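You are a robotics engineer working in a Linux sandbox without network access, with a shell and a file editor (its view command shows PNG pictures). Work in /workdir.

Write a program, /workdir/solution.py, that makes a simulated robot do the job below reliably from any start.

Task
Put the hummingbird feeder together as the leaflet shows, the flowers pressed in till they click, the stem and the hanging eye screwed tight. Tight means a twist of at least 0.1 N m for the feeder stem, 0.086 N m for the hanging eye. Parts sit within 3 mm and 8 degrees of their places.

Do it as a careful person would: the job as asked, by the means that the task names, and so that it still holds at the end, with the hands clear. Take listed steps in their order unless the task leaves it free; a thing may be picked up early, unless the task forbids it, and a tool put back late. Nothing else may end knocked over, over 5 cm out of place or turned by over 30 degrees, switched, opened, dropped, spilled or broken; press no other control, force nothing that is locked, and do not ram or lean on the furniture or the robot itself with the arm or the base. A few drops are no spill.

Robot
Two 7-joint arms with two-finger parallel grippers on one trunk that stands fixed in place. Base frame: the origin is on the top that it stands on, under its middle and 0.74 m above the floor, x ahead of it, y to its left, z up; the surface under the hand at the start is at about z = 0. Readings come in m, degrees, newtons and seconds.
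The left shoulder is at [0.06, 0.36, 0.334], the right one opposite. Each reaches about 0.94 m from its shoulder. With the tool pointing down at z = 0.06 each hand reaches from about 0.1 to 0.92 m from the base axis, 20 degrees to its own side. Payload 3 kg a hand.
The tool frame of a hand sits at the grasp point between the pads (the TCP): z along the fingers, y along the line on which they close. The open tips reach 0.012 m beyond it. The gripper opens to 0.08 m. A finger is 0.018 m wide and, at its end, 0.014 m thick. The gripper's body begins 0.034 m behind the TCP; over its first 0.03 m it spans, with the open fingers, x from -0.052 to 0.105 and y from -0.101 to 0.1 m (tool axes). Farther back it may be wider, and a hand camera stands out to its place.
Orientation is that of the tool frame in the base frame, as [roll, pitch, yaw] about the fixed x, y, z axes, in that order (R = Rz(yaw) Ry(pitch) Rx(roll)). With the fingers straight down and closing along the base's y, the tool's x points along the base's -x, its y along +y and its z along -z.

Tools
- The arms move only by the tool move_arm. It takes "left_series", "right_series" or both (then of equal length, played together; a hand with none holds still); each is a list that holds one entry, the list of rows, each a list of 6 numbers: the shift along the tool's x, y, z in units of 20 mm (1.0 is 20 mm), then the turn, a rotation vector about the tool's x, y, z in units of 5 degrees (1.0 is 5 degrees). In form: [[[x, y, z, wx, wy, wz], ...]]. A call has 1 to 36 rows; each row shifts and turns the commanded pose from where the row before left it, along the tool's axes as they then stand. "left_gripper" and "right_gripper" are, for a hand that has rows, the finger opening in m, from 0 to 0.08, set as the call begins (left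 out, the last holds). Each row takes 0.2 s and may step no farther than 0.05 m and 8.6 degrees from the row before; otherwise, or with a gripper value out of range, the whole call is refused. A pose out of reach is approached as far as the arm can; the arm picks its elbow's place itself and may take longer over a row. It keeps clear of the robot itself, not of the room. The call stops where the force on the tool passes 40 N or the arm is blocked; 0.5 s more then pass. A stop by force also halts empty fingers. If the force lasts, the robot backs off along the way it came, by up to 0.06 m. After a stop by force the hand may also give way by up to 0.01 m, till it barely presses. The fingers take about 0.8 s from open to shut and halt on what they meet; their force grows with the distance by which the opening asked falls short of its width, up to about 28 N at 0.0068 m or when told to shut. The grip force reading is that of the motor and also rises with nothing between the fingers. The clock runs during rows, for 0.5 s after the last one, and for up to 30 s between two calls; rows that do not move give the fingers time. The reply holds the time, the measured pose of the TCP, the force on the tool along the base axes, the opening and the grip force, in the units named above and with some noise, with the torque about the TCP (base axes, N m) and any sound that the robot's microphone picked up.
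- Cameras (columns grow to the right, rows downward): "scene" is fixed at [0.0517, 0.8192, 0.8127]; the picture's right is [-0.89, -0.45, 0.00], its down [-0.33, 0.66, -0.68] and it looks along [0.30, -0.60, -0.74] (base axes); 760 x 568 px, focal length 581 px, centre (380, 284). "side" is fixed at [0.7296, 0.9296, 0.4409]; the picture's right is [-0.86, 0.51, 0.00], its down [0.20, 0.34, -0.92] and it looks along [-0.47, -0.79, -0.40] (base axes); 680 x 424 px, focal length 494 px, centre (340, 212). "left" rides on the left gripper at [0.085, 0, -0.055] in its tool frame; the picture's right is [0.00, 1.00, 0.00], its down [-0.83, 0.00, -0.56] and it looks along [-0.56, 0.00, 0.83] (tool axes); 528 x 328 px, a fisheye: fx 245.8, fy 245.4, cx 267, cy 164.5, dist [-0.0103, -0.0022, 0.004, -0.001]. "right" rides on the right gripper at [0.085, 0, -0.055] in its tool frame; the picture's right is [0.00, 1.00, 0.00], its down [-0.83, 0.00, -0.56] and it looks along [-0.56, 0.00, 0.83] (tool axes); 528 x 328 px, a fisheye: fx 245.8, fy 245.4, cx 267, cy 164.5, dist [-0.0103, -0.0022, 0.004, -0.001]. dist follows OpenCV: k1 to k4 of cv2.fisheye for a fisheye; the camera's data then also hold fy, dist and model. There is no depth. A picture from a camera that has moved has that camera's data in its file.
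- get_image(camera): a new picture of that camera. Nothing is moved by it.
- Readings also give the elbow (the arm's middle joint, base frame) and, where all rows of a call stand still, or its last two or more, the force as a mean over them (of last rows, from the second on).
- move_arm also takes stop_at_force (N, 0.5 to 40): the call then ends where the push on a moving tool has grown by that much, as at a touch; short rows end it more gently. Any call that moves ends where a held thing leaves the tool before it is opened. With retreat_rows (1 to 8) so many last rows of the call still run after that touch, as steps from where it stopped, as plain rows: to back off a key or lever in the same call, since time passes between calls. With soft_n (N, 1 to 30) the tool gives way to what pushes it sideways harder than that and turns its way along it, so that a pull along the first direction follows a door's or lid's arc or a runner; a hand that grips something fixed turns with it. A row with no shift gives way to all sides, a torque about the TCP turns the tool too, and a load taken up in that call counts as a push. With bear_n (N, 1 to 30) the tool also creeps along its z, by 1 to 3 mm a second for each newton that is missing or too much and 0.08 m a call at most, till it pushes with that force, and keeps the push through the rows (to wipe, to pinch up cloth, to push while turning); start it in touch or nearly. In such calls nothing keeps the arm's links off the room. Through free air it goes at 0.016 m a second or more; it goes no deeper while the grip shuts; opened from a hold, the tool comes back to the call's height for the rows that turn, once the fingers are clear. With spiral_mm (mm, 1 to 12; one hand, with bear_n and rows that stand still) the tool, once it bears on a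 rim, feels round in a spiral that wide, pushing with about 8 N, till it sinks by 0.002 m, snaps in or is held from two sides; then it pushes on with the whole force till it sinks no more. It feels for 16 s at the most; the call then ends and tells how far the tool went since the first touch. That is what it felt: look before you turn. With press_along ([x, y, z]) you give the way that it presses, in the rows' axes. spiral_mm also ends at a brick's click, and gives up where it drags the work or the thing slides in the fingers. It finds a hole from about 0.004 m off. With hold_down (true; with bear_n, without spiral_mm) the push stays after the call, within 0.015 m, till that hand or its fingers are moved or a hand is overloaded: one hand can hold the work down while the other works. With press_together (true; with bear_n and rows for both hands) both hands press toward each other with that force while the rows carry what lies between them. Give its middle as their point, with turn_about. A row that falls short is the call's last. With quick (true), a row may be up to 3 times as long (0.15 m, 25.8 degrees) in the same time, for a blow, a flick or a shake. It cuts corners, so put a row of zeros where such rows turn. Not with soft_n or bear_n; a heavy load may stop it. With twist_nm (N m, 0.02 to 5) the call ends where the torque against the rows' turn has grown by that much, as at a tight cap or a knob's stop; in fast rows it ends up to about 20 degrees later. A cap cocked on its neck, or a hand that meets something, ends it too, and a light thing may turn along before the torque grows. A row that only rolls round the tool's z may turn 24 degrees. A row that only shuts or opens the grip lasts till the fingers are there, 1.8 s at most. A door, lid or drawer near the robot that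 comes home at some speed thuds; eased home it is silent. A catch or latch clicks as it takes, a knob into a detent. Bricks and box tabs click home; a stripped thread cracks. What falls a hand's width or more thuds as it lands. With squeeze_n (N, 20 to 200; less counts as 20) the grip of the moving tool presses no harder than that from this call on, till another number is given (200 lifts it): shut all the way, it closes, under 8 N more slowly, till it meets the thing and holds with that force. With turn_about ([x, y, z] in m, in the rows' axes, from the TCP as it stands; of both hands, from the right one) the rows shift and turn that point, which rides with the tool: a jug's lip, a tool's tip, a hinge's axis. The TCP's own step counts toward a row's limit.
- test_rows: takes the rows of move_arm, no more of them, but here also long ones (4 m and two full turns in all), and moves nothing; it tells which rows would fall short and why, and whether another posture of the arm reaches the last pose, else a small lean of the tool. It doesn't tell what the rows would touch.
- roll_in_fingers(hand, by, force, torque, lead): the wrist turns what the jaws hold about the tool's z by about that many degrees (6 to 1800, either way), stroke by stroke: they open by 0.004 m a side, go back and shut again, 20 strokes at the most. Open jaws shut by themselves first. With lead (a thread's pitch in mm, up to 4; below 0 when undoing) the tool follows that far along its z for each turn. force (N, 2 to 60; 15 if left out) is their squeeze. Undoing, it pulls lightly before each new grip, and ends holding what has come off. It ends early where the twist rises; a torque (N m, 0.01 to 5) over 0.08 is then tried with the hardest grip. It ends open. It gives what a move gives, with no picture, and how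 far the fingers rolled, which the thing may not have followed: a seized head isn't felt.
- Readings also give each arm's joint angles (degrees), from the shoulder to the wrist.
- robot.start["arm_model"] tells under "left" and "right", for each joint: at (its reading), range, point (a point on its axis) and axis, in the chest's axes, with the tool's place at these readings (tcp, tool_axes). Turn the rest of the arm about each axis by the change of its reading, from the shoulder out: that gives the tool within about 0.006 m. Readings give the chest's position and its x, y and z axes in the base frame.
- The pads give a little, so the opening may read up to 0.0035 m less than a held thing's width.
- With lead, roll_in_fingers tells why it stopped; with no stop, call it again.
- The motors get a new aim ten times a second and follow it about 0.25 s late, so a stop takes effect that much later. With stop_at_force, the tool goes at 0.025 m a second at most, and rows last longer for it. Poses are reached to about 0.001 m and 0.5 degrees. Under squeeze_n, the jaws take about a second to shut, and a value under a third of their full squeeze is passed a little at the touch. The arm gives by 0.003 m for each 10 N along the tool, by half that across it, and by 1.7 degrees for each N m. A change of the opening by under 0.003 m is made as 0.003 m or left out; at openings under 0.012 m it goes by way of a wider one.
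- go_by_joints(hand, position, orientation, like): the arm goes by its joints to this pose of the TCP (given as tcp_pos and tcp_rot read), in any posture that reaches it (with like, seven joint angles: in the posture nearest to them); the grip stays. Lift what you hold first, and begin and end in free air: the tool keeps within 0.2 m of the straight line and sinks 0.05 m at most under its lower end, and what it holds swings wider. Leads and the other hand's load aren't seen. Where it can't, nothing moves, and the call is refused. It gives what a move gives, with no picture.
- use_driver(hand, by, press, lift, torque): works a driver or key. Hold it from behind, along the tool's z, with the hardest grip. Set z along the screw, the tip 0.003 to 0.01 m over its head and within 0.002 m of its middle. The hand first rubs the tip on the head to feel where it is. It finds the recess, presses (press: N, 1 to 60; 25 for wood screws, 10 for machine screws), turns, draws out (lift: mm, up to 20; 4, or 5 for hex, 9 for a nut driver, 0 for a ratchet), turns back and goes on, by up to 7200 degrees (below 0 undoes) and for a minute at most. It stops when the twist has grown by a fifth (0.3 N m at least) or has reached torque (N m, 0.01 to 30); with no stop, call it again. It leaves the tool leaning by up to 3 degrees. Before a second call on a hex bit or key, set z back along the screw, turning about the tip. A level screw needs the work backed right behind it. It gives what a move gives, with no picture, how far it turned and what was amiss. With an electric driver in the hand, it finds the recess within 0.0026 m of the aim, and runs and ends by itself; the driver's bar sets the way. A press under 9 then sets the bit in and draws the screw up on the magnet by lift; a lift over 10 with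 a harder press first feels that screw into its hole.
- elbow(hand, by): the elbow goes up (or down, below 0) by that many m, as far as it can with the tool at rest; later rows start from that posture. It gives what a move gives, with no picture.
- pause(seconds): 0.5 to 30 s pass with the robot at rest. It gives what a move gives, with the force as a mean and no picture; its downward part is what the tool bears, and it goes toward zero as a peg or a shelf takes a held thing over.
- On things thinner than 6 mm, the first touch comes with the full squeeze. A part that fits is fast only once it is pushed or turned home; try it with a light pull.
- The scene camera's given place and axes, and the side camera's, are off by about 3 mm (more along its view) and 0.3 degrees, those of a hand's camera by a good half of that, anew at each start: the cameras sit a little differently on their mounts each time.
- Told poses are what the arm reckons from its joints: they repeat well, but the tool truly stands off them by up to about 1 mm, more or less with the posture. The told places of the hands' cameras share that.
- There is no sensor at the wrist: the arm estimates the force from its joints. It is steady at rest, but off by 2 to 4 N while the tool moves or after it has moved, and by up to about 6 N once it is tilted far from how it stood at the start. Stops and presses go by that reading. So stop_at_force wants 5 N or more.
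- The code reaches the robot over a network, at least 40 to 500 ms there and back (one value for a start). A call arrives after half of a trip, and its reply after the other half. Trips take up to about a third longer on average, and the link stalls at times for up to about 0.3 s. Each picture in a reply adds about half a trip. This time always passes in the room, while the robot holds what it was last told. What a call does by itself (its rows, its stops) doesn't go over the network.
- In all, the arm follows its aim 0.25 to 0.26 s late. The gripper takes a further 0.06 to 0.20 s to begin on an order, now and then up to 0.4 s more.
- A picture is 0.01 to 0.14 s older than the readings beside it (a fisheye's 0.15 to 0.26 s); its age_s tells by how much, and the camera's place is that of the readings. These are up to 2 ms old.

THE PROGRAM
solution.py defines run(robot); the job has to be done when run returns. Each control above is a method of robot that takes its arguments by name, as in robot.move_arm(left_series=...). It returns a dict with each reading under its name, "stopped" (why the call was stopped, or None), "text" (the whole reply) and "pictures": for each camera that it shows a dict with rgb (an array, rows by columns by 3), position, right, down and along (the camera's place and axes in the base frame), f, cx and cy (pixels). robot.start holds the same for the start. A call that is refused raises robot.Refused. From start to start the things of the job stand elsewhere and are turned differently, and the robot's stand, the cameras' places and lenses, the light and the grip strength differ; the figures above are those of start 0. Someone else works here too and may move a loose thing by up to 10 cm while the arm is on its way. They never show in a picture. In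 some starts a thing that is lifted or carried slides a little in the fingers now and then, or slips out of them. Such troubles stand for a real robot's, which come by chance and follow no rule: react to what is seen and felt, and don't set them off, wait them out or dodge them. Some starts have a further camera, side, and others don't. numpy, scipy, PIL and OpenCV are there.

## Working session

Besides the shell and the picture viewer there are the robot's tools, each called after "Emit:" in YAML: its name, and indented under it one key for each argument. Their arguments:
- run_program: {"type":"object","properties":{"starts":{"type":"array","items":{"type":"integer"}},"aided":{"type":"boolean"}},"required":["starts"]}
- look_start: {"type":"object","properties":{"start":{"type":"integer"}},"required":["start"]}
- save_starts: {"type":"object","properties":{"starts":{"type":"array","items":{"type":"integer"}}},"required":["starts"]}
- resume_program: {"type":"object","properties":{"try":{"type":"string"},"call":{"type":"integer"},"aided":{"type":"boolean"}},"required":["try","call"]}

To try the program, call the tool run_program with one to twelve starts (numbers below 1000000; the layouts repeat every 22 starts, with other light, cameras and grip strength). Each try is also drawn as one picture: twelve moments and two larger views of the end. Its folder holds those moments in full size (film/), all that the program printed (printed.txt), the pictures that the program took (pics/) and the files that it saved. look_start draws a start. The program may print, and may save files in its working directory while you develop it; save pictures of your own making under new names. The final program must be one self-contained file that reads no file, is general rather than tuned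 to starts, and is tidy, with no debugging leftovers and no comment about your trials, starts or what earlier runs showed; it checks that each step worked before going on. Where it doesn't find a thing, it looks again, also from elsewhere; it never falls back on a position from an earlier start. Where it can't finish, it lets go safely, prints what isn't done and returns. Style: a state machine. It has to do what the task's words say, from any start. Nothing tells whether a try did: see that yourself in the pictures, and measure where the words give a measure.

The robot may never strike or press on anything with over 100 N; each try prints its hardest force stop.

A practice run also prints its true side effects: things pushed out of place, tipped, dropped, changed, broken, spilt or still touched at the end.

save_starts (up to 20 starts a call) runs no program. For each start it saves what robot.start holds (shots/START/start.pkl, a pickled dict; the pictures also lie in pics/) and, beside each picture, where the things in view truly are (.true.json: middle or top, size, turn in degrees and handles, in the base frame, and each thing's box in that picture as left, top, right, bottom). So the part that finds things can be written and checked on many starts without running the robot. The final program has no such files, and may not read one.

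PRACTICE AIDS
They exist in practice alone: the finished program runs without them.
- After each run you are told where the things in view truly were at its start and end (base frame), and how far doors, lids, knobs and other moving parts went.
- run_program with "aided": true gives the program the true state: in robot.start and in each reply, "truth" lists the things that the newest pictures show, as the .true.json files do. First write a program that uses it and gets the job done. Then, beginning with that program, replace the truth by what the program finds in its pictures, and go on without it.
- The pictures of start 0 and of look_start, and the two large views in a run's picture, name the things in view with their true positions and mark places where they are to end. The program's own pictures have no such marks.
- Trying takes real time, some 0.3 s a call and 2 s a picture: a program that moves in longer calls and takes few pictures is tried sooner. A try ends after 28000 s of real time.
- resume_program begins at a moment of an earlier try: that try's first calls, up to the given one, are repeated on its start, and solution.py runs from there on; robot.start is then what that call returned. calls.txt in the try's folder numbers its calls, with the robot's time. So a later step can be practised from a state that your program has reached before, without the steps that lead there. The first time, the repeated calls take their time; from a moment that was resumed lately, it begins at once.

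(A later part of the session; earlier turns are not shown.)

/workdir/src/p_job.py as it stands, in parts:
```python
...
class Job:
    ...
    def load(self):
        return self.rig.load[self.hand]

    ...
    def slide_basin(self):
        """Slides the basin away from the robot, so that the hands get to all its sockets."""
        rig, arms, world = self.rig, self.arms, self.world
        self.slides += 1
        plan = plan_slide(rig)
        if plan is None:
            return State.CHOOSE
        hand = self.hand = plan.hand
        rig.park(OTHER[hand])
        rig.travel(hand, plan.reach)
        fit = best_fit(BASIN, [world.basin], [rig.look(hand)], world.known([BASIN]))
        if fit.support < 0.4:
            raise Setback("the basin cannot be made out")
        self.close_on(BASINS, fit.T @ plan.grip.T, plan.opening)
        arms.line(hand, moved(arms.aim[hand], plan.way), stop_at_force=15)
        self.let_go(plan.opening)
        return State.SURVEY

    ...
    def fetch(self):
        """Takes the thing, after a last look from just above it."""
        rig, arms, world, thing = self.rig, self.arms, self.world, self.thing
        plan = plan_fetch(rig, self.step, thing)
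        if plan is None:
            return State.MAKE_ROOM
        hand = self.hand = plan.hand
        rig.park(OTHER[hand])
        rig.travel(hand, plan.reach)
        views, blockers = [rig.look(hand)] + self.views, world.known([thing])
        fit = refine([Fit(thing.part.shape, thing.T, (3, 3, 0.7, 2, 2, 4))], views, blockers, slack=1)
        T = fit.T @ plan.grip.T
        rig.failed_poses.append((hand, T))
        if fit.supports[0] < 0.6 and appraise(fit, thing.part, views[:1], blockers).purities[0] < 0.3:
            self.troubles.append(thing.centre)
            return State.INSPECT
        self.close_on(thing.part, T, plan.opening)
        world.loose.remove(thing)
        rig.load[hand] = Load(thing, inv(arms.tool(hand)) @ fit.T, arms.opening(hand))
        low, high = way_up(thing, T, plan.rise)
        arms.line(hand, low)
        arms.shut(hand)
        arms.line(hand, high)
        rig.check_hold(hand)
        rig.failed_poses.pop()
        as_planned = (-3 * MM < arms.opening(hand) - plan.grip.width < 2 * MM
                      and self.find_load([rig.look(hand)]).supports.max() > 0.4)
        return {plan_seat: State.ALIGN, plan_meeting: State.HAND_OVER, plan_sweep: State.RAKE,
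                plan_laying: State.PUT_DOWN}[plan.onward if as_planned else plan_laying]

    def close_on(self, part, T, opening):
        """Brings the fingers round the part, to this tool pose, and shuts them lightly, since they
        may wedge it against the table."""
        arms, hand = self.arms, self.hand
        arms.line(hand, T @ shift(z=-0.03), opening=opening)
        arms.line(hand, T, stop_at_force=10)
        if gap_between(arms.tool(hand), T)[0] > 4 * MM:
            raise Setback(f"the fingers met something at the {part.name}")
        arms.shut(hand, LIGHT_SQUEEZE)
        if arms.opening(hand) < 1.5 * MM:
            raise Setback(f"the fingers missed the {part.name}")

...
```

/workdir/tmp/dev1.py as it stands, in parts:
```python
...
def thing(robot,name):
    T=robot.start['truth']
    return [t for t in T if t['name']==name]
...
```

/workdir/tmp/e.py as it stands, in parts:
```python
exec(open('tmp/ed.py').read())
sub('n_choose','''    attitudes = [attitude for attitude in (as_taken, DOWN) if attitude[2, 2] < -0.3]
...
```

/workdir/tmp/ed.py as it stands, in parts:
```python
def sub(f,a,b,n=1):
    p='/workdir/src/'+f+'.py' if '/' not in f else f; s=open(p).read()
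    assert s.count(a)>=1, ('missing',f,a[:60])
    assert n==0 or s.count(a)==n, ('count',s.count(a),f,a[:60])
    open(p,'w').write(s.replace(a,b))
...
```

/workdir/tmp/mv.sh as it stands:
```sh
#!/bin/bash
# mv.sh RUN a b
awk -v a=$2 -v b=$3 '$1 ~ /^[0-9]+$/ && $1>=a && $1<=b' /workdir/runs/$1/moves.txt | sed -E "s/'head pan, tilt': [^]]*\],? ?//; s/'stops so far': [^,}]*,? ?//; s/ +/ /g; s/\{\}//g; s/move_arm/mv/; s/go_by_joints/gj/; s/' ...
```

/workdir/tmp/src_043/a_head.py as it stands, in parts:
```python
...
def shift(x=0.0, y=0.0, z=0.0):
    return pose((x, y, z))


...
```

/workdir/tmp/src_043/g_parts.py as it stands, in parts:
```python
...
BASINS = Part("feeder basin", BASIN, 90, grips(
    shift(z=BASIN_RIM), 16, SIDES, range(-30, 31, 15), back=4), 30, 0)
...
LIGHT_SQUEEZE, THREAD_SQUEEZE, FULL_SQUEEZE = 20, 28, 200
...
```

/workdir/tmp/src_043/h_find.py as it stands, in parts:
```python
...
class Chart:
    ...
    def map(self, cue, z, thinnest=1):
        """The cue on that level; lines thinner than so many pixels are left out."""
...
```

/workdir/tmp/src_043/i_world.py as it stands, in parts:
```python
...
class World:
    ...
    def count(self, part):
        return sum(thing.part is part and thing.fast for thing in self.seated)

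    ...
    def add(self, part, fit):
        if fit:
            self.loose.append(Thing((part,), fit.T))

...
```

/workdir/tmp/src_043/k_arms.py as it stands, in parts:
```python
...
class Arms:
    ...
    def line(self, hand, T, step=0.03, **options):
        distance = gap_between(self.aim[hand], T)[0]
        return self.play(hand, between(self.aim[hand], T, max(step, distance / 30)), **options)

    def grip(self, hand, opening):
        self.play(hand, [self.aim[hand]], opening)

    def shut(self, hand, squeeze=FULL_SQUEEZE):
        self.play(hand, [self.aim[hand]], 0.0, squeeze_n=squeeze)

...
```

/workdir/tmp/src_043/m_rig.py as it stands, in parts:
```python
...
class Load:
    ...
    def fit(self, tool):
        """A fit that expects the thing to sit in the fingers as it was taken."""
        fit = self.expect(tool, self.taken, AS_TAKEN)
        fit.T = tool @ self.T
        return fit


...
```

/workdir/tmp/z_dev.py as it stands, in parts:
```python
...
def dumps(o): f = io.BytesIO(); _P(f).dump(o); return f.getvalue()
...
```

```bash
cd /workdir && tmp/mv.sh 044_start383 416 446 150; cat > tmp/t71.py <<'E'
import sys,re,glob
for d in sorted(glob.glob(f'/workdir/runs/{sys.argv[1]}_start*')):
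    L=[l for l in open(d+'/moves.txt') if ' gap ' in l]
    g=lambda l:tuple(map(float,re.search(r'gap (\S+) (\S+)',l).groups()))
    out=[]
    for i,l in enumerate(L):
        if "'squeeze_n': 20," in l and i+3<len(L) and "'squeeze_n': 200" in L[i+2]:
            out.append('%.0f>%.0f'%(g(l)[1],g(L[i+3])[1]))
    print(d[-3:],' '.join(out))
E
python tmp/t71.py 044
```

```text
416 mv left {left_gripper: 0.0294} [ 279.7 -260.6 56.3] F [-0.1 0.7 1.8] M [ 0.04 0.03 -0.07] gap 29.0 0.1 
417 mv left {stop_at_force: 10} [ 281.1 -265.4 27. ] F [-1.3 -1.7 0.5] M [ 0.12 -0.13 0.06] gap 29.0 0.1 
418 mv left {squeeze_n: 20, left_gripper: 0.0} [ 281.1 -265.3 27.1] F [-1.2 -1.6 0.8] M [ 0.11 -0.12 0.06] gap 13.2 15.7 
419 mv left  [ 280.8 -265.6 35.6] F [-0.3 -1.5 -1. ] M [ 0.15 -0.01 0.01] gap 13.2 15.6 
420 mv left {squeeze_n: 200, left_gripper: 0.0} [ 280.9 -265.5 35.3] F [-0.3 -1.5 -1. ] M [ 0.15 -0.01 0.01] gap 13.2 16.0 
421 mv left  [ 280.9 -265.1 97.7] F [0. 0. 0.9] M [ 0.04 -0.06 -0.01] gap 13.2 16.4 
422 pause {seconds: 0.5} 
424 gj left  [267.4 -84.1 239.1] F [ 0.7 -1.3 1.3] M [0.17 0.13 0.01] gap 13.2 16.2 
425 gj left  [276.4 210. 108.6] F [-0.5 -1.3 2. ] M [-0.09 -0.17 -0.05] gap 13.2 15.9 
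426 gj right  [ 584.5 -431.5 356.9] F [-2.7 1.5 2. ] M [-0.02 -0.37 0.21] gap 79.9 0.0 
427 gj right  [635.2 -48.9 413.2] F [-1. -1.9 1.7] M [-0.09 -0.17 0.2 ] gap 79.9 0.1 
428 gj right  [309.5 22.5 197.9] F [-0.5 -1.8 2. ] M [-0.01 -0.32 0.15] gap 79.9 0.1 
429 gj right  [309.5 22.8 107.8] F [-1.1 -1.7 2.8] M [-0.09 -0.04 -0.11] gap 79.9 0.0 
430 mv left  [276.5 209.7 108.7] F [-0.9 -1.1 1.6] M [-0.05 -0.19 -0.13] gap 13.2 15.5 
431 pause {seconds: 0.5} 
434 mv left  [275.7 209.6 77.3] F [-0.1 -1. 0.5] M [0.02 0.11 0.09] gap 13.2 16.1 
435 pause {seconds: 0.5} 
438 mv left  [277. 206.5 71.5] F [-0.9 -1.4 0.2] M [ 0.13 -0.07 0.1 ] gap 13.2 15.9 
439 mv left {stop_at_force: 10} [277.3 206.8 66.9] F [-1.8 -0.9 1.1] M [ 0.06 -0.1 0.08] gap 13.2 16.2 stopped in row 3 (left hand): the force on the 
440 mv left  [277.7 206.7 66.4] F [-4.4 -0.3 15.2] M [ 0.07 -0.06 0.06] gap 13.2 15.8 
441 mv left  [277.2 206.5 66.4] F [-1.7 -0.7 1.2] M [ 0.04 -0.04 0.08] gap 13.2 16.4 
442 mv left  [275.2 207.2 71.8] F [-2.2 -0.5 0.6] M [ 0. -0.16 -0.07] gap 13.2 16.2 
443 mv left {stop_at_force: 10} [275. 207.6 66. ] F [-0.8 -0.5 0.5] M [ 0.01 -0.05 0. ] gap 13.2 16.0 stopped in row 4 (left hand): the force on the t
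444 mv left  [275.2 207.6 65.9] F [-3.7 0.5 12.6] M [ 0. 0.04 -0.04] gap 13.2 16.0 
445 mv left  [275.2 207.5 65.9] F [-0.9 -0.4 0.3] M [ 0. -0.03 -0.02] gap 13.2 16.2 
446 mv left  [277.1 205.4 72.2] F [-1.8 -1. 0. ] M [-0.08 -0.08 -0.1 ] gap 13.2 16.3 
378 17>42 15>43 18>45 15>43 15>42 18>44 19>45 14>41 18>45 18>45 18>45 17>43 17>42 18>44 18>44
383 17>17 17>17 18>17 17>16 17>17 17>24 17>18 19>20 19>20 16>16 24>24 19>24 19>24 19>24 19>24 18>23
384 21>42 14>40 18>42 20>42 14>40 20>42 19>42 20>41 19>42 20>41 18>42 21>42 21>41 20>42 20>41 20>41 21>42 20>41
385 14>40 0>32 19>42 19>43 20>42 20>42 21>42 20>42 20>41 18>42 18>42 20>40 28>28 18>42 18>42 20>41 20>41 16>42 20>40
386 20>39 22>38 20>38 19>38 19>39 17>39 20>39 19>39 20>39 19>39 19>38 19>39 19>39 18>38 19>39 18>39 20>39 19>38 19>38 20>38 20>38
388 14>42 15>42 15>42 29>29 17>42 18>44 20>44 17>42 31>32 24>24 18>44 21>45 17>42 16>42 18>44 17>42 18>42
389 16>31 18>31 18>31 16>31 18>30 20>20 20>20 17>31 18>31 18>31 18>30 17>30 18>31 18>30
390 16>27 16>27 16>26 16>27 16>27 16>27 16>27 21>22 18>18 18>18 16>27 18>18 16>28 17>27 16>27 16>25 16>27 17>26
393 18>39 20>39 20>39 17>39 20>38 19>36 20>39 19>38 18>37 29>29 19>39 18>39 17>39 20>39 19>38 19>38 20>39 19>38
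394 18>35 18>35 18>35 18>35 18>34 18>35 18>35 21>34 17>34 21>35 21>35 21>34 20>34 21>35 17>34 17>33 18>35 21>34
395 15>42 15>41 15>42 15>42 17>42 23>23 19>44 20>44 19>44 17>44 16>43 16>43 18>44 17>42
396 15>42 44>44 15>41 22>44 17>43 15>42 17>43 22>44 18>44 32>32 22>44 20>44 16>44 17>41 16>42 17>42 17>44 17>43
```

```bash
cd /workdir && cat > tmp/t71.py <<'E'
import sys,re,glob
for d in sorted(glob.glob(f'/workdir/runs/{sys.argv[1]}_start*')):
    L=[l for l in open(d+'/moves.txt') if ' gap ' in l]
    g=lambda l:tuple(map(float,re.search(r'gap (\S+) (\S+)',l).groups()))
    out=[];rows=[]
    for i,l in enumerate(L):
        if "'squeeze_n': 20," in l and i+3<len(L) and "'squeeze_n': 200" in L[i+2]:
            rows.append((g(l)[0],g(l)[1],g(L[i+3])[1],g(L[i-1])[0]))
    mx=max(r[2] for r in rows)
    print(d[-3:],'max %.0f'%mx,'FAIL',' '.join('%.1f:%.0f(o%.0f)'%(r[0],r[1],r[3]) for r in rows if r[2]<mx-4.5 and r[0]>0.5 and r[2]<r[1]+2),'| ok',' '.join('%.1f:%.0f'%r[:2] for r in sorted(rows) if r[2]>r[1]+2 and r[0]<14))
E
python tmp/t71.py 044; grep -m1 "^420 " runs/044_start383/texts.txt | cut -c1-600
```

```text
378 max 45 FAIL  | ok 6.0:18 12.6:15 12.6:15 12.6:15 12.6:18 12.9:18 13.1:14 13.1:18 13.1:19
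383 max 24 FAIL 12.5:17(o29) 12.7:17(o28) 12.5:18(o28) 12.5:17(o29) 12.5:17(o28) 13.0:17(o29) 13.2:16(o29) | ok 
384 max 42 FAIL  | ok 5.8:20 6.1:21 12.6:14 12.6:14 12.6:19 12.6:20 12.6:21 12.9:19 12.9:20 12.9:21 13.3:18 13.6:18
385 max 43 FAIL 6.6:28(o24) | ok 5.9:18 10.2:0 12.5:19 12.5:19 12.5:20 12.5:20 12.6:14 13.0:18 13.0:18 13.0:20 13.0:21 13.1:18
386 max 39 FAIL  | ok 5.3:20 5.3:22 5.9:19 5.9:19 5.9:20 5.9:20 12.6:17 12.6:19 12.6:20 12.9:18 12.9:19 12.9:19 12.9:19 12.9:20
388 max 45 FAIL 7.7:29(o24) 6.6:31(o24) 6.7:24(o24) | ok 5.9:21 12.6:14 12.6:15 12.6:15 13.0:18 13.0:18 13.0:20
389 max 31 FAIL 13.0:20(o29) 13.0:20(o29) | ok 5.9:18 12.4:18 12.7:16 12.7:16 12.7:18 13.0:18 13.2:17
390 max 28 FAIL 6.8:21(o24) 13.1:18(o24) 12.9:18(o30) 12.9:18(o30) | ok 6.1:17 12.5:16 12.5:16 12.5:16 12.5:16 12.5:16 12.9:16 12.9:16
393 max 39 FAIL 6.6:29(o24) | ok 5.9:20 12.5:20 12.5:20 12.6:17 12.6:18 12.9:18 13.0:17 13.0:19 13.0:20 13.0:20
394 max 35 FAIL  | ok 5.9:21 12.4:18 12.6:18 12.6:18 12.6:18 12.6:18 12.6:18 12.8:21 13.0:17 13.0:18 13.0:20 13.0:21 13.0:21
395 max 44 FAIL 6.8:23(o24) | ok 6.1:17 12.5:15 12.5:15 12.5:15 12.5:15 12.9:19 12.9:19 12.9:20
396 max 44 FAIL 6.6:32(o24) | ok 5.9:16 5.9:22 5.9:22 12.6:15 12.6:15 12.6:15 12.9:18 12.9:20 12.9:22
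420 t: 567.7
```

```bash
cd /workdir && python - <<'E'
exec(open('tmp/ed.py').read())
sub('p_job',"""    def close_on(self, part, T, opening):
        \"\"\"Brings the fingers round the part, to this tool pose, and shuts them lightly, since they
        may wedge it against the table.\"\"\"
        arms, hand = self.arms, self.hand
        arms.line(hand, T @ shift(z=-0.03), opening=opening)
""","""    def close_on(self, part, T, plan):
        \"\"\"Brings the fingers round the part, to this tool pose, and shuts them: only lightly in an
        awkward grip, which may wedge the part against the table.\"\"\"
        arms, hand = self.arms, self.hand
        arms.line(hand, T @ shift(z=-0.03), opening=plan.opening)
""")
sub('p_job',"arms.shut(hand, LIGHT_SQUEEZE)","arms.shut(hand, FULL_SQUEEZE if plan.grip.fitting else LIGHT_SQUEEZE)")
sub('p_job',"self.close_on(thing.part, T, plan.opening)","self.close_on(thing.part, T, plan)")
sub('p_job',"self.close_on(BASINS, fit.T @ plan.grip.T, plan.opening)","self.close_on(BASINS, fit.T @ plan.grip.T, plan)")
E
tmp/build.sh tmp/z_dev.py; sed -n 75,160p src/g_parts.py; sed -n 80,140p tmp/z_dev.py
```

```text
3213 solution.py
    *grips(shift(z=FLOWER_PEG) @ FLIP, 8, COARSE_ROUND, range(-90, 91, 15), 0.1, back=1),
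    *grips(shift(z=FLOWER_DISC), 13.4, COARSE_ROUND, (-90, -70, 70, 90), 0.5, back=0.8)])

COVERS = Part("feeder cover", COVER, 0, grips(
    shift(z=COVER_PLATE), 34, ALL_ROUND, range(-40, 41, 10), fitting=True, back=2), 7, 45,
    turn(2, np.arange(0, 90, 3)))

STEMS = Part("feeder stem", STEM, 0, [
    *grips(shift(z=STEM_TOP - 24), 5.8, ALL_ROUND, (0,), fitting=True),
    *grips(shift(z=STEM_COLLAR - 30), 11.6, ALL_ROUND, (-120, -105, -90, 90, 105, 120))], 5)

GUARDS = Part("rain guard", GUARD, 0, [
    *grips(shift(z=GUARD_DOME), 29.8, ALL_ROUND, (-48, 48), fitting=True, back=2),
    *grips(shift(z=GUARD_DOME), 29.8, ALL_ROUND, (-24, 0, 24), 1.0, True, 2)],
    most_tilt=0, slide=38)

BEADS = Part("bead", BEAD, 0, [
    *(grip for at in (np.eye(4), shift(z=BEAD_TOP) @ FLIP) for grip in grips(
        at, 24.8, COARSE_ROUND, (-20, 0, 20), fitting=at[2, 2] > 0, back=2)),
    *grips(shift(z=BEAD_TOP / 2), 24.8, COARSE_ROUND, (-90, -60, 60, 90), 0.3),
    *grips(shift(z=BEAD_TOP / 2) @ turn(0, 90), 18, (0,), COARSE_ROUND, 0.3)],
    twists=orientations(0, 12, 90), slide=20)

MOATS = Part("ant moat", MOAT, 0, [
    *grips(np.eye(4), 51.6, ALL_ROUND, range(-30, 31, 15), fitting=True, back=6),
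    *grips(shift(z=MOAT_RIM) @ FLIP, 51.2, COARSE_ROUND, (-30, 0, 30), 0.1, back=10),
    *grips(shift(z=14), 51.4, COARSE_ROUND, (-120, -90, -60, 60, 90, 120), 0.2)], slide=5)

EYES = Part("hanging eye", EYE, 180, [
    *grips(shift(z=EYE_NUT), 4.2, BOTH_WAYS, (0,), fitting=True, back=2.5),
    *grips(shift(z=EYE_NUT) @ FLIP, 24, COARSE_ROUND, range(-120, 121, 15), back=0.5),
    *grips(shift(z=EYE_RING_Z + 3), 4.2, BOTH_WAYS, (-90, -60, -30, 30, 60, 90), 0.5)])


class Thread:
    """How many turns a part takes, the grips to run it down with, and those to tighten it with.
    The pads slip at about the squeeze times half the width that they hold, and that has to be
    well over the twist that counts as tight: 0.3 N m at the stem's collar and at the eye's nut."""

    def __init__(self, turns, running, firm):
        self.degrees, self.running, self.firm = 360.0 * turns, running, firm


PITCH = 0.9 * MM
LIGHT_SQUEEZE, THREAD_SQUEEZE, FULL_SQUEEZE = 20, 28, 200
EYE_NUT_GRIPS = grips(shift(z=EYE_NUT - 1.5), 24, COARSE_ROUND, (0,), spare=0)
EYE_THREAD = Thread(6, EYE_NUT_GRIPS, EYE_NUT_GRIPS)
STEM_THREAD = Thread(4, grips(shift(z=STEM_TOP - 22), 5.8, COARSE_ROUND, (0,), spare=0),
                     grips(shift(z=STEM_COLLAR - 1.6), 21.4, ALL_ROUND, (50, 60), spare=0))


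class Step:
    """A step of the leaflet: the part goes to each of the places, given in the frame of the base.
    It may be spun by these turns. Depth above its seat it first could touch, and entered above
    it, it can no longer fall off (all in mm)."""

    def __init__(self, part, base, places, spins, depth, entered, thread=None):
        self.part, self.base, self.spins, self.thread = part, base, spins, thread
        self.places = [pose(T[:3, 3] * MM, T[:3, :3]) for T in places]
        self.depth, self.entered = depth * MM, entered * MM


ANY_SPIN = list(turn(2, np.arange(0, 360, 20)))
FLOWER_SINKS = 8.0
GUARD_SEAT = 46.0
BEAD_SEAT = GUARD_SEAT + GUARD_TOP
MOAT_SEAT = BEAD_SEAT + BEAD_TOP
EYE_SEAT = 142.7

STEPS = [
    Step(PERCHES, BASIN, PERCH_SEATS, [np.eye(4)], PERCH_PEG, 13),
    Step(COVERS, BASIN, [shift(z=BASIN_RIM)], QUARTERS, STUD_TOP - BASIN_RIM, 17),
    Step(FLOWERS, COVER, [Q @ shift(PORT_RADIUS, 0, COVER_PLATE - FLOWER_SINKS) for Q in QUARTERS],
         ANY_SPIN, FLOWER_SINKS + 1, 5.5),
    Step(STEMS, COVER, [shift(z=POST_TOP - BASIN_RIM)], ANY_SPIN, STUD_TOP - POST_TOP, 6,
         STEM_THREAD),
    Step(GUARDS, STEM, [shift(z=GUARD_SEAT)], ANY_SPIN, STEM_TOP - GUARD_SEAT, 67),
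    Step(BEADS, STEM, [shift(z=BEAD_SEAT)], ANY_SPIN, STEM_TOP - BEAD_SEAT, 48),
    Step(MOATS, STEM, [shift(z=MOAT_SEAT)], ANY_SPIN, STEM_TOP - MOAT_SEAT, 31),
    Step(EYES, MOAT, [shift(z=EYE_SEAT - MOAT_SEAT)], ANY_SPIN, STEM_TOP - EYE_SEAT, 6.9,
         EYE_THREAD)]
    log("  survey", [(t.part.name[-6:], *(t.centre[:2] * 1000).round().astype(int).tolist()) for t in self.loose]); return r
World.survey = _survey2
SNAP = None
def run(robot):
    DEV["robot"] = robot; instrument()
    if SNAP:
        DEV["n"] = SNAP[0]; job = loads(zlib.decompress(base64.b64decode(SNAP[1]))); job.arms.readings.update(robot.start)
    else:
        job = Job(robot)
    DEV["job"] = job
    try:
        job.run()
    except Exception:
        log(traceback.format_exc()); print(traceback.format_exc()[-400:])
    keep("state end", job)
    print("seated", len(job.world.seated), "t %.0f" % DEV["t"], "cpu %.0f" % time.process_time(), [x[:70] for x in DEV.get("setbacks", [])[:5]], len(DEV.get("setbacks", [])))

_play = Arms.play
def _play2(self, hand, poses, opening=None, **o):
    ok = _play(self, hand, poses, opening, **o)
    if ok and DEV.get("robot") is not None:
        D = self.tool(hand) @ inv(poses[-1])
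        with open("moves.txt", "a") as f: print("      off aim", (self.tool(hand)[:3, 3] - poses[-1][:3, 3]) * 1000, np.degrees(rotvec(D[:3, :3])), file=f)
    return ok
Arms.play = _play2


def _yaws(self, tag):
    if not (DEV.get("robot") is not None and DEV["robot"].start.get("truth")): return
    keep_ = self.arms.reply, self.arms.resting
    self.arms.call('get_image', camera='scene'); self.arms.reply, self.arms.resting = keep_
    y = {t['name'].split()[-1]: (t['yaw'], t['centre']) for t in DEV['truth'] if t['name'] in ('feeder basin', 'feeder stem', 'hanging eye')}
    s = ['TRUE', tag]
    if 'basin' in y: s += ['basin %.1f' % y['basin'][0], 'off', (np.array(y['basin'][1][:2]) - self.world.basin[:2, 3]) * 1000, 'dyaw %.1f' % wrap(y['basin'][0] - heading(self.world.basin[:, 0]), 90)]
    if 'stem' in y and 'basin' in y: s += ['stem-basin %.1f z %.4f' % (wrap(y['stem'][0] - y['basin'][0]), y['stem'][1][2])]
    if 'eye' in y and 'stem' in y and self.step.part is EYES: s += ['eye-stem %.1f z %.4f' % (wrap(y['eye'][0] - y['stem'][0]), y['eye'][1][2])]
    log(*s)
_stroke = Job.stroke
def _stroke2(self, axis, degrees, push, **o):
    if self.state is State.START_THREAD: _yaws(self, 'engage')
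    r = _stroke(self, axis, degrees, push, **o)
    _yaws(self, 'stroke %.0f/%.0f grip %.0f' % (r, degrees, self.arms.readings[self.hand + '_gripper_force'])); return r
Job.stroke = _stroke2
```

Emit:
run_program:
  starts: [383,390,374]
  aided: true

```text
start 383: the program ran to its end; ended at 1445 s after 1112 calls; force stops 0; side effects: none; picture: runs/045_start383/film.png
truly, at the start (base frame, m): feeder basin middle [0.327, 0.212, 0.032], turned -87.0 degrees; feeder cover middle [0.24, 0.486, 0.011], turned 105.0 degrees; perch middle [0.482, 0.029, 0.009], turned -41.0 degrees; perch middle [0.121, 0.161, 0.009], turned 128.0 degrees; perch middle [0.244, 0.068, 0.009], turned 1.0 degrees; perch middle [0.531, -0.16, 0.009], turned -127.0 degrees; rain guard middle [0.462, 0.437, 0.024], turned -90.0 degrees; bead middle [0.234, 0.631, 0.009], turned -13.0 degrees; ant moat middle [0.407, 0.572, 0.015], turned -153.0 degrees; feeding flower middle [0.179, -0.243, 0.012], turned -114.0 degrees; feeding flower middle [0.517, 0.105, 0.012], turned -86.0 degrees; feeding flower middle [0.22, -0.145, 0.012], turned -77.0 degrees; feeding flower middle [0.28, -0.266, 0.012], turned 19.0 degrees; feeder stem middle [0.408, -0.068, 0.081], turned -90.0 degrees; hanging eye middle [0.477, 0.263, 0.012], turned 133.0 degrees; leaflet middle [0.656, 0.172, 0.133], turned -89.0 degrees
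truly, at the end (base frame, m): feeder basin middle [0.331, 0.227, 0.032], turned -87.0 degrees; feeder cover middle [0.332, 0.227, 0.045], turned 4.0 degrees; perch middle [0.228, 0.221, 0.028], turned -177.0 degrees; perch middle [0.337, 0.124, 0.028], turned -87.0 degrees; perch middle [0.435, 0.234, 0.028], turned 3.0 degrees; perch middle [0.326, 0.331, 0.028], turned 93.0 degrees; rain guard middle [0.331, 0.227, 0.126], turned -180.0 degrees; bead middle [0.331, 0.228, 0.159], turned -113.0 degrees; ant moat middle [0.331, 0.228, 0.183], turned 104.0 degrees; feeding flower middle [0.385, 0.231, 0.044], turned -45.0 degrees; feeding flower middle [0.335, 0.174, 0.044], turned 7.0 degrees; feeding flower middle [0.328, 0.28, 0.044], turned -104.0 degrees; feeding flower middle [0.279, 0.223, 0.044], turned -126.0 degrees; feeder stem middle [0.331, 0.227, 0.131], turned 63.0 degrees; hanging eye middle [0.331, 0.227, 0.218], turned -159.0 degrees; short herb box middle [0.407, -0.887, 0.086], turned -90.0 degrees
seated 14 t 1445 cpu 127 ['233 inspect: the feeder cover cannot be made out'] 1

start 390: the program ran to its end; ended at 1697 s after 1110 calls; force stops 0; side effects: none; picture: runs/045_start390/film.png
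truly, at the start (base frame, m): feeder basin middle [0.29, 0.186, 0.032], turned 179.0 degrees; feeder cover middle [0.216, 0.419, 0.011], turned 76.0 degrees; perch middle [0.556, -0.169, 0.009], turned -34.0 degrees; perch middle [0.073, -0.203, 0.009], turned 88.0 degrees; perch middle [0.435, -0.215, 0.025], turned 118.0 degrees; perch middle [0.173, -0.182, 0.009], turned -62.0 degrees; rain guard middle [0.565, 0.416, 0.024], turned -85.0 degrees; bead middle [0.41, 0.573, 0.009], turned 55.0 degrees; ant moat middle [0.219, 0.585, 0.015], turned -153.0 degrees; feeding flower middle [0.456, -0.019, 0.012], turned 28.0 degrees; feeding flower middle [0.487, 0.102, 0.012], turned 117.0 degrees; feeding flower middle [0.407, 0.096, 0.012], turned -64.0 degrees; feeding flower middle [0.201, -0.078, 0.012], turned 58.0 degrees; feeder stem middle [0.408, -0.068, 0.081], turned -90.0 degrees; hanging eye middle [0.364, 0.491, 0.012], turned 28.0 degrees; leaflet middle [0.661, 0.101, 0.133], turned -86.0 degrees
truly, at the end (base frame, m): feeder basin middle [0.285, 0.19, 0.032], turned 179.0 degrees; feeder cover middle [0.285, 0.19, 0.045], turned -1.0 degrees; perch middle [0.284, 0.087, 0.028], turned -91.0 degrees; perch middle [0.287, 0.294, 0.028], turned 89.0 degrees; perch middle [0.389, 0.189, 0.028], turned -1.0 degrees; perch middle [0.182, 0.191, 0.028], turned 179.0 degrees; rain guard middle [0.285, 0.19, 0.126], turned 173.0 degrees; bead middle [0.285, 0.19, 0.159], turned -36.0 degrees; ant moat middle [0.285, 0.19, 0.183], turned 111.0 degrees; feeding flower middle [0.232, 0.191, 0.044], turned -71.0 degrees; feeding flower middle [0.338, 0.189, 0.044], turned 66.0 degrees; feeding flower middle [0.285, 0.137, 0.044], turned 179.0 degrees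; feeding flower middle [0.286, 0.243, 0.044], turned 77.0 degrees; feeder stem middle [0.285, 0.19, 0.131], turned 47.0 degrees; hanging eye middle [0.285, 0.19, 0.218], turned -164.0 degrees; short herb box middle [0.407, -0.887, 0.086], turned -90.0 degrees
seated 14 t 1696 cpu 142 [] 0

start 374: the program ran to its end; ended at 1630 s after 1137 calls; force stops 0; side effects: none; picture: runs/045_start374/film.png
truly, at the start (base frame, m): feeder basin middle [0.214, 0.117, 0.032], turned -170.0 degrees; feeder cover middle [0.22, 0.371, 0.011], turned -176.0 degrees; perch middle [0.338, -0.113, 0.026], turned -90.0 degrees; perch middle [0.484, -0.134, 0.009], turned -71.0 degrees; perch middle [0.408, -0.378, 0.009], turned -153.0 degrees; perch middle [0.342, -0.37, 0.014], turned 53.0 degrees; rain guard middle [0.411, 0.348, 0.024], turned -76.0 degrees; bead middle [0.464, 0.543, 0.009], turned 73.0 degrees; ant moat middle [0.287, 0.542, 0.015], turned -139.0 degrees; feeding flower middle [0.447, 0.06, 0.012], turned 130.0 degrees; feeding flower middle [0.176, -0.184, 0.012], turned 155.0 degrees; feeding flower middle [0.169, -0.317, 0.012], turned -168.0 degrees; feeding flower middle [0.424, -0.007, 0.012], turned -10.0 degrees; feeder stem middle [0.408, -0.168, 0.081], turned -90.0 degrees; hanging eye middle [0.567, 0.463, 0.012], turned 135.0 degrees; leaflet middle [0.631, 0.031, 0.133], turned -91.0 degrees
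truly, at the end (base frame, m): feeder basin middle [0.223, 0.142, 0.032], turned -170.0 degrees; feeder cover middle [0.223, 0.142, 0.045], turned -169.0 degrees; perch middle [0.242, 0.04, 0.028], turned -80.0 degrees; perch middle [0.325, 0.161, 0.028], turned 10.0 degrees; perch middle [0.205, 0.244, 0.028], turned 100.0 degrees; perch middle [0.121, 0.124, 0.028], turned -170.0 degrees; rain guard middle [0.223, 0.142, 0.126], turned -64.0 degrees; bead middle [0.223, 0.143, 0.159], turned 17.0 degrees; ant moat middle [0.223, 0.143, 0.183], turned 118.0 degrees; feeding flower middle [0.275, 0.152, 0.044], turned 63.0 degrees; feeding flower middle [0.171, 0.132, 0.044], turned 120.0 degrees; feeding flower middle [0.213, 0.195, 0.044], turned -145.0 degrees; feeding flower middle [0.233, 0.09, 0.044], turned -48.0 degrees; feeder stem middle [0.223, 0.142, 0.131], turned -19.0 degrees; hanging eye middle [0.223, 0.142, 0.218], turned -148.0 degrees
seated 14 t 1630 cpu 174 ['753 align: the rain guard has left the fingers'] 1
```

```bash
cd /workdir; python tmp/chk.py 045; grep TRUE runs/045_start383/log.txt | cut -c1-170; python - <<'E'
import json,glob
f=glob.glob('/workdir/shots/0/**/*.true.json',recursive=True)[0]
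d=json.load(open(f)); print(type(d), (d if isinstance(d,dict) else d[0]).keys() if d else None)
print(json.dumps(d[0] if isinstance(d,list) else d)[:600])
E
```

```text
045_start374 {'snap': 4, 'thud': 1} off[-0.15 -0.6 ] z0.1350 off[-0.4 -0.46] z0.2240 stem over 8 then 19 eye over 26 extra screws 0 tests 0 insert calls []
045_start383 {'snap': 4} off[-0.64 0.99] z0.1350 off[-0.29 -0.04] z0.2240 stem over 7 then 19 eye over 27 extra screws 0 tests 0 insert calls [16, 18, 9]
045_start390 {'snap': 4} off[-0.15 1.02] z0.1350 off[ 0.28 -0.42] z0.2240 stem over 7 then 22 eye over 32 extra screws 1 tests 0 insert calls [39]
[577 780s] TRUE engage basin -86.0 off [-0.64  0.99] dyaw -2.2 stem-basin 169.0 z 0.1350
[582 786s] TRUE stroke 265/265 grip 24 basin -86.0 off [-0.64 -0.01] dyaw -2.2 stem-basin -96.0 z 0.1340
[612 822s] TRUE stroke 296/296 grip 24 basin -86.0 off [-0.34  1.01] dyaw 0.1 stem-basin -30.0 z 0.1340
[624 837s] TRUE stroke 283/283 grip 24 basin -88.0 off [0.44 1.83] dyaw -1.8 stem-basin 50.0 z 0.1330
[636 852s] TRUE stroke 282/282 grip 24 basin -88.0 off [0.43 0.59] dyaw -0.5 stem-basin 129.0 z 0.1320
[648 866s] TRUE stroke 282/282 grip 24 basin -88.0 off [0.32 0.76] dyaw -0.3 stem-basin -154.0 z 0.1310
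[660 875s] TRUE stroke 63/63 grip 24 basin -88.0 off [0.6  0.86] dyaw -0.0 stem-basin 168.0 z 0.1310
[683 900s] TRUE stroke 22/22 grip 24 basin -105.0 off [0.27 0.19] dyaw -1.0 stem-basin 162.0 z 0.1310
[955 1252s] TRUE engage basin -87.0 off [-0.29 -0.04] dyaw 1.7 stem-basin 162.0 z 0.1310 eye-stem 164.0 z 0.2240
[960 1258s] TRUE stroke 275/275 grip 24 basin -87.0 off [-0.29  0.96] dyaw 1.7 stem-basin 162.0 z 0.1310 eye-stem -111.0 z 0.2230
[987 1292s] TRUE stroke 292/292 grip 25 basin -88.0 off [0.32 0.61] dyaw -1.0 stem-basin 162.0 z 0.1310 eye-stem -42.0 z 0.2220
[999 1309s] TRUE stroke 287/287 grip 24 basin -89.0 off [0.71 0.98] dyaw -1.2 stem-basin 162.0 z 0.1310 eye-stem 32.0 z 0.2220
[1011 1324s] TRUE stroke 287/287 grip 23 basin -89.0 off [0.49 0.7 ] dyaw 0.0 stem-basin 161.0 z 0.1310 eye-stem 106.0 z 0.2200
[1023 1339s] TRUE stroke 286/286 grip 23 basin -91.0 off [ 0.16 -0.29] dyaw -1.5 stem-basin 162.0 z 0.1310 eye-stem -179.0 z 0.2200
[1035 1355s] TRUE stroke 286/286 grip 24 basin -92.0 off [ 1.3  -0.22] dyaw -1.6 stem-basin 162.0 z 0.1310 eye-stem -103.0 z 0.2190
[1047 1371s] TRUE stroke 286/286 grip 25 basin -92.0 off [0.46 0.18] dyaw -0.3 stem-basin 162.0 z 0.1310 eye-stem -29.0 z 0.2180
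[1059 1384s] TRUE stroke 193/193 grip 24 basin -92.0 off [-0.76  0.59] dyaw -0.2 stem-basin 155.0 z 0.1310 eye-stem 146.0 z 0.2180
[1085 1412s] TRUE stroke 22/22 grip 24 basin -104.0 off [-0.35  0.64] dyaw 0.1 stem-basin 150.0 z 0.1310 eye-stem 137.0 z 0.2180
<class 'dict'> dict_keys(['time_s', 'things'])
{"time_s": 0.0, "things": [{"name": "feeder basin", "centre": [0.214, 0.117, 0.032], "size": [0.198, 0.198, 0.064], "yaw": -170.0, "tilt": 0, "foot_top_z": [0.0, 0.064], "box": [315, 190, 392, 235]}, {"name": "feeder cover", "centre": [0.22, 0.371, 0.011], "size": [0.153, 0.153, 0.022], "yaw": -176.0, "tilt": 0, "foot_top_z": [0.0, 0.022], "box": [385, 247, 476, 296]}, {"name": "perch", "centre": [0.338, -0.113, 0.026], "size": [0.04, 0.044, 0.036], "yaw": -90.0, "tilt": 3, "foot_top_z": [0.007, 0.045], "box": [247, 178, 265, 187]}, {"name": "perch", "centre": [0.484, -0.134, 0.009], "size": [
```

```bash
cd /workdir && cat src/[a-y]_*.py > tmp/final.py && python - <<'E'
import ast,re,collections
src=open('tmp/final.py').read(); tree=ast.parse(src)
print('lines',src.count('\n'),'long',[(i+1,len(l)) for i,l in enumerate(src.splitlines()) if len(l)>102])
words=collections.Counter(re.findall(r'[A-Za-z_]\w*',src))
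defs=set()
for n in ast.walk(tree):
    if isinstance(n,(ast.FunctionDef,ast.ClassDef)): defs.add(n.name)
    elif isinstance(n,ast.Name) and isinstance(n.ctx,ast.Store): defs.add(n.id)
    elif isinstance(n,ast.Attribute) and isinstance(n.ctx,ast.Store): defs.add(n.attr)
    elif isinstance(n,ast.alias): defs.add((n.asname or n.name).split('.')[0])
    elif isinstance(n,ast.arg): defs.add(n.arg)
loads=collections.Counter()
for n in ast.walk(tree):
    if isinstance(n,ast.Name) and isinstance(n.ctx,ast.Load): loads[n.id]+=1
    elif isinstance(n,ast.Attribute) and isinstance(n.ctx,ast.Load): loads[n.attr]+=1
print('never read:',sorted(d for d in defs if not loads[d]))
# unused locals / args per function
for f in ast.walk(tree):
    if isinstance(f,ast.FunctionDef):
        st={n.id for n in ast.walk(f) if isinstance(n,ast.Name) and isinstance(n.ctx,ast.Store)}|{a.arg for a in f.args.args}
        ld={n.id for n in ast.walk(f) if isinstance(n,ast.Name) and isinstance(n.ctx,ast.Load)}
        u=st-ld-{'_','self'}
        if u: print('unused in',f.name,u)
print([l for l in src.splitlines() if re.search(r'(?i)\b(trial|start \d|run \d|debug|todo|layout|truth)\b|open\(|print\(',l)])
E
sed -n 1,40p src/a_head.py
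```

```text
lines 3091 long [(514, 103), (2768, 103)]
never read: ['_', '__init__', 'align', 'check', 'check_screw', 'choose', 'fetch', 'finish', 'force', 'hand_over', 'inspect', 'make_room', 'recover', 'review', 'screw', 'slide_basin', 'start_thread', 'tighten']
unused in release_pose {'rig'}
unused in plan_laying {'step'}
unused in plan_sweep {'step'}
unused in release {'arms'}
['            print(f"Not done: {len(step.places) - self.world.count(step.part)} x {step.part.name}")', '            print(f"The last setback: {self.setback}")']
"""Assembles the hummingbird feeder of the leaflet with two arms and their hand cameras."""
import copy
import re
from contextlib import suppress
from enum import Enum, auto
from functools import lru_cache
from itertools import product

import cv2
import numpy as np
from scipy import ndimage
from scipy.linalg import block_diag
from scipy.spatial import ConvexHull
from scipy.spatial.transform import Rotation

HANDS = ("left", "right")
OTHER = {"left": "right", "right": "left"}
UP = np.array([0.0, 0.0, 1.0])
MM = 0.001


class Setback(Exception):
    """A step did not work out; the state machine decides what to try next."""


class NoWay(Setback):
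    """An arm did not get to the posture that was planned; the state can plan again."""


# --------------------------------------------------------------------------------------------
# Poses (4 x 4 matrices; metres and degrees)
# --------------------------------------------------------------------------------------------

def unit(v):
    v = np.asarray(v, float)
    return v / np.maximum(np.linalg.norm(v, axis=-1, keepdims=True), 1e-12)


def pose(position=(0, 0, 0), rotation=np.eye(3)):
    T = np.eye(4)
```

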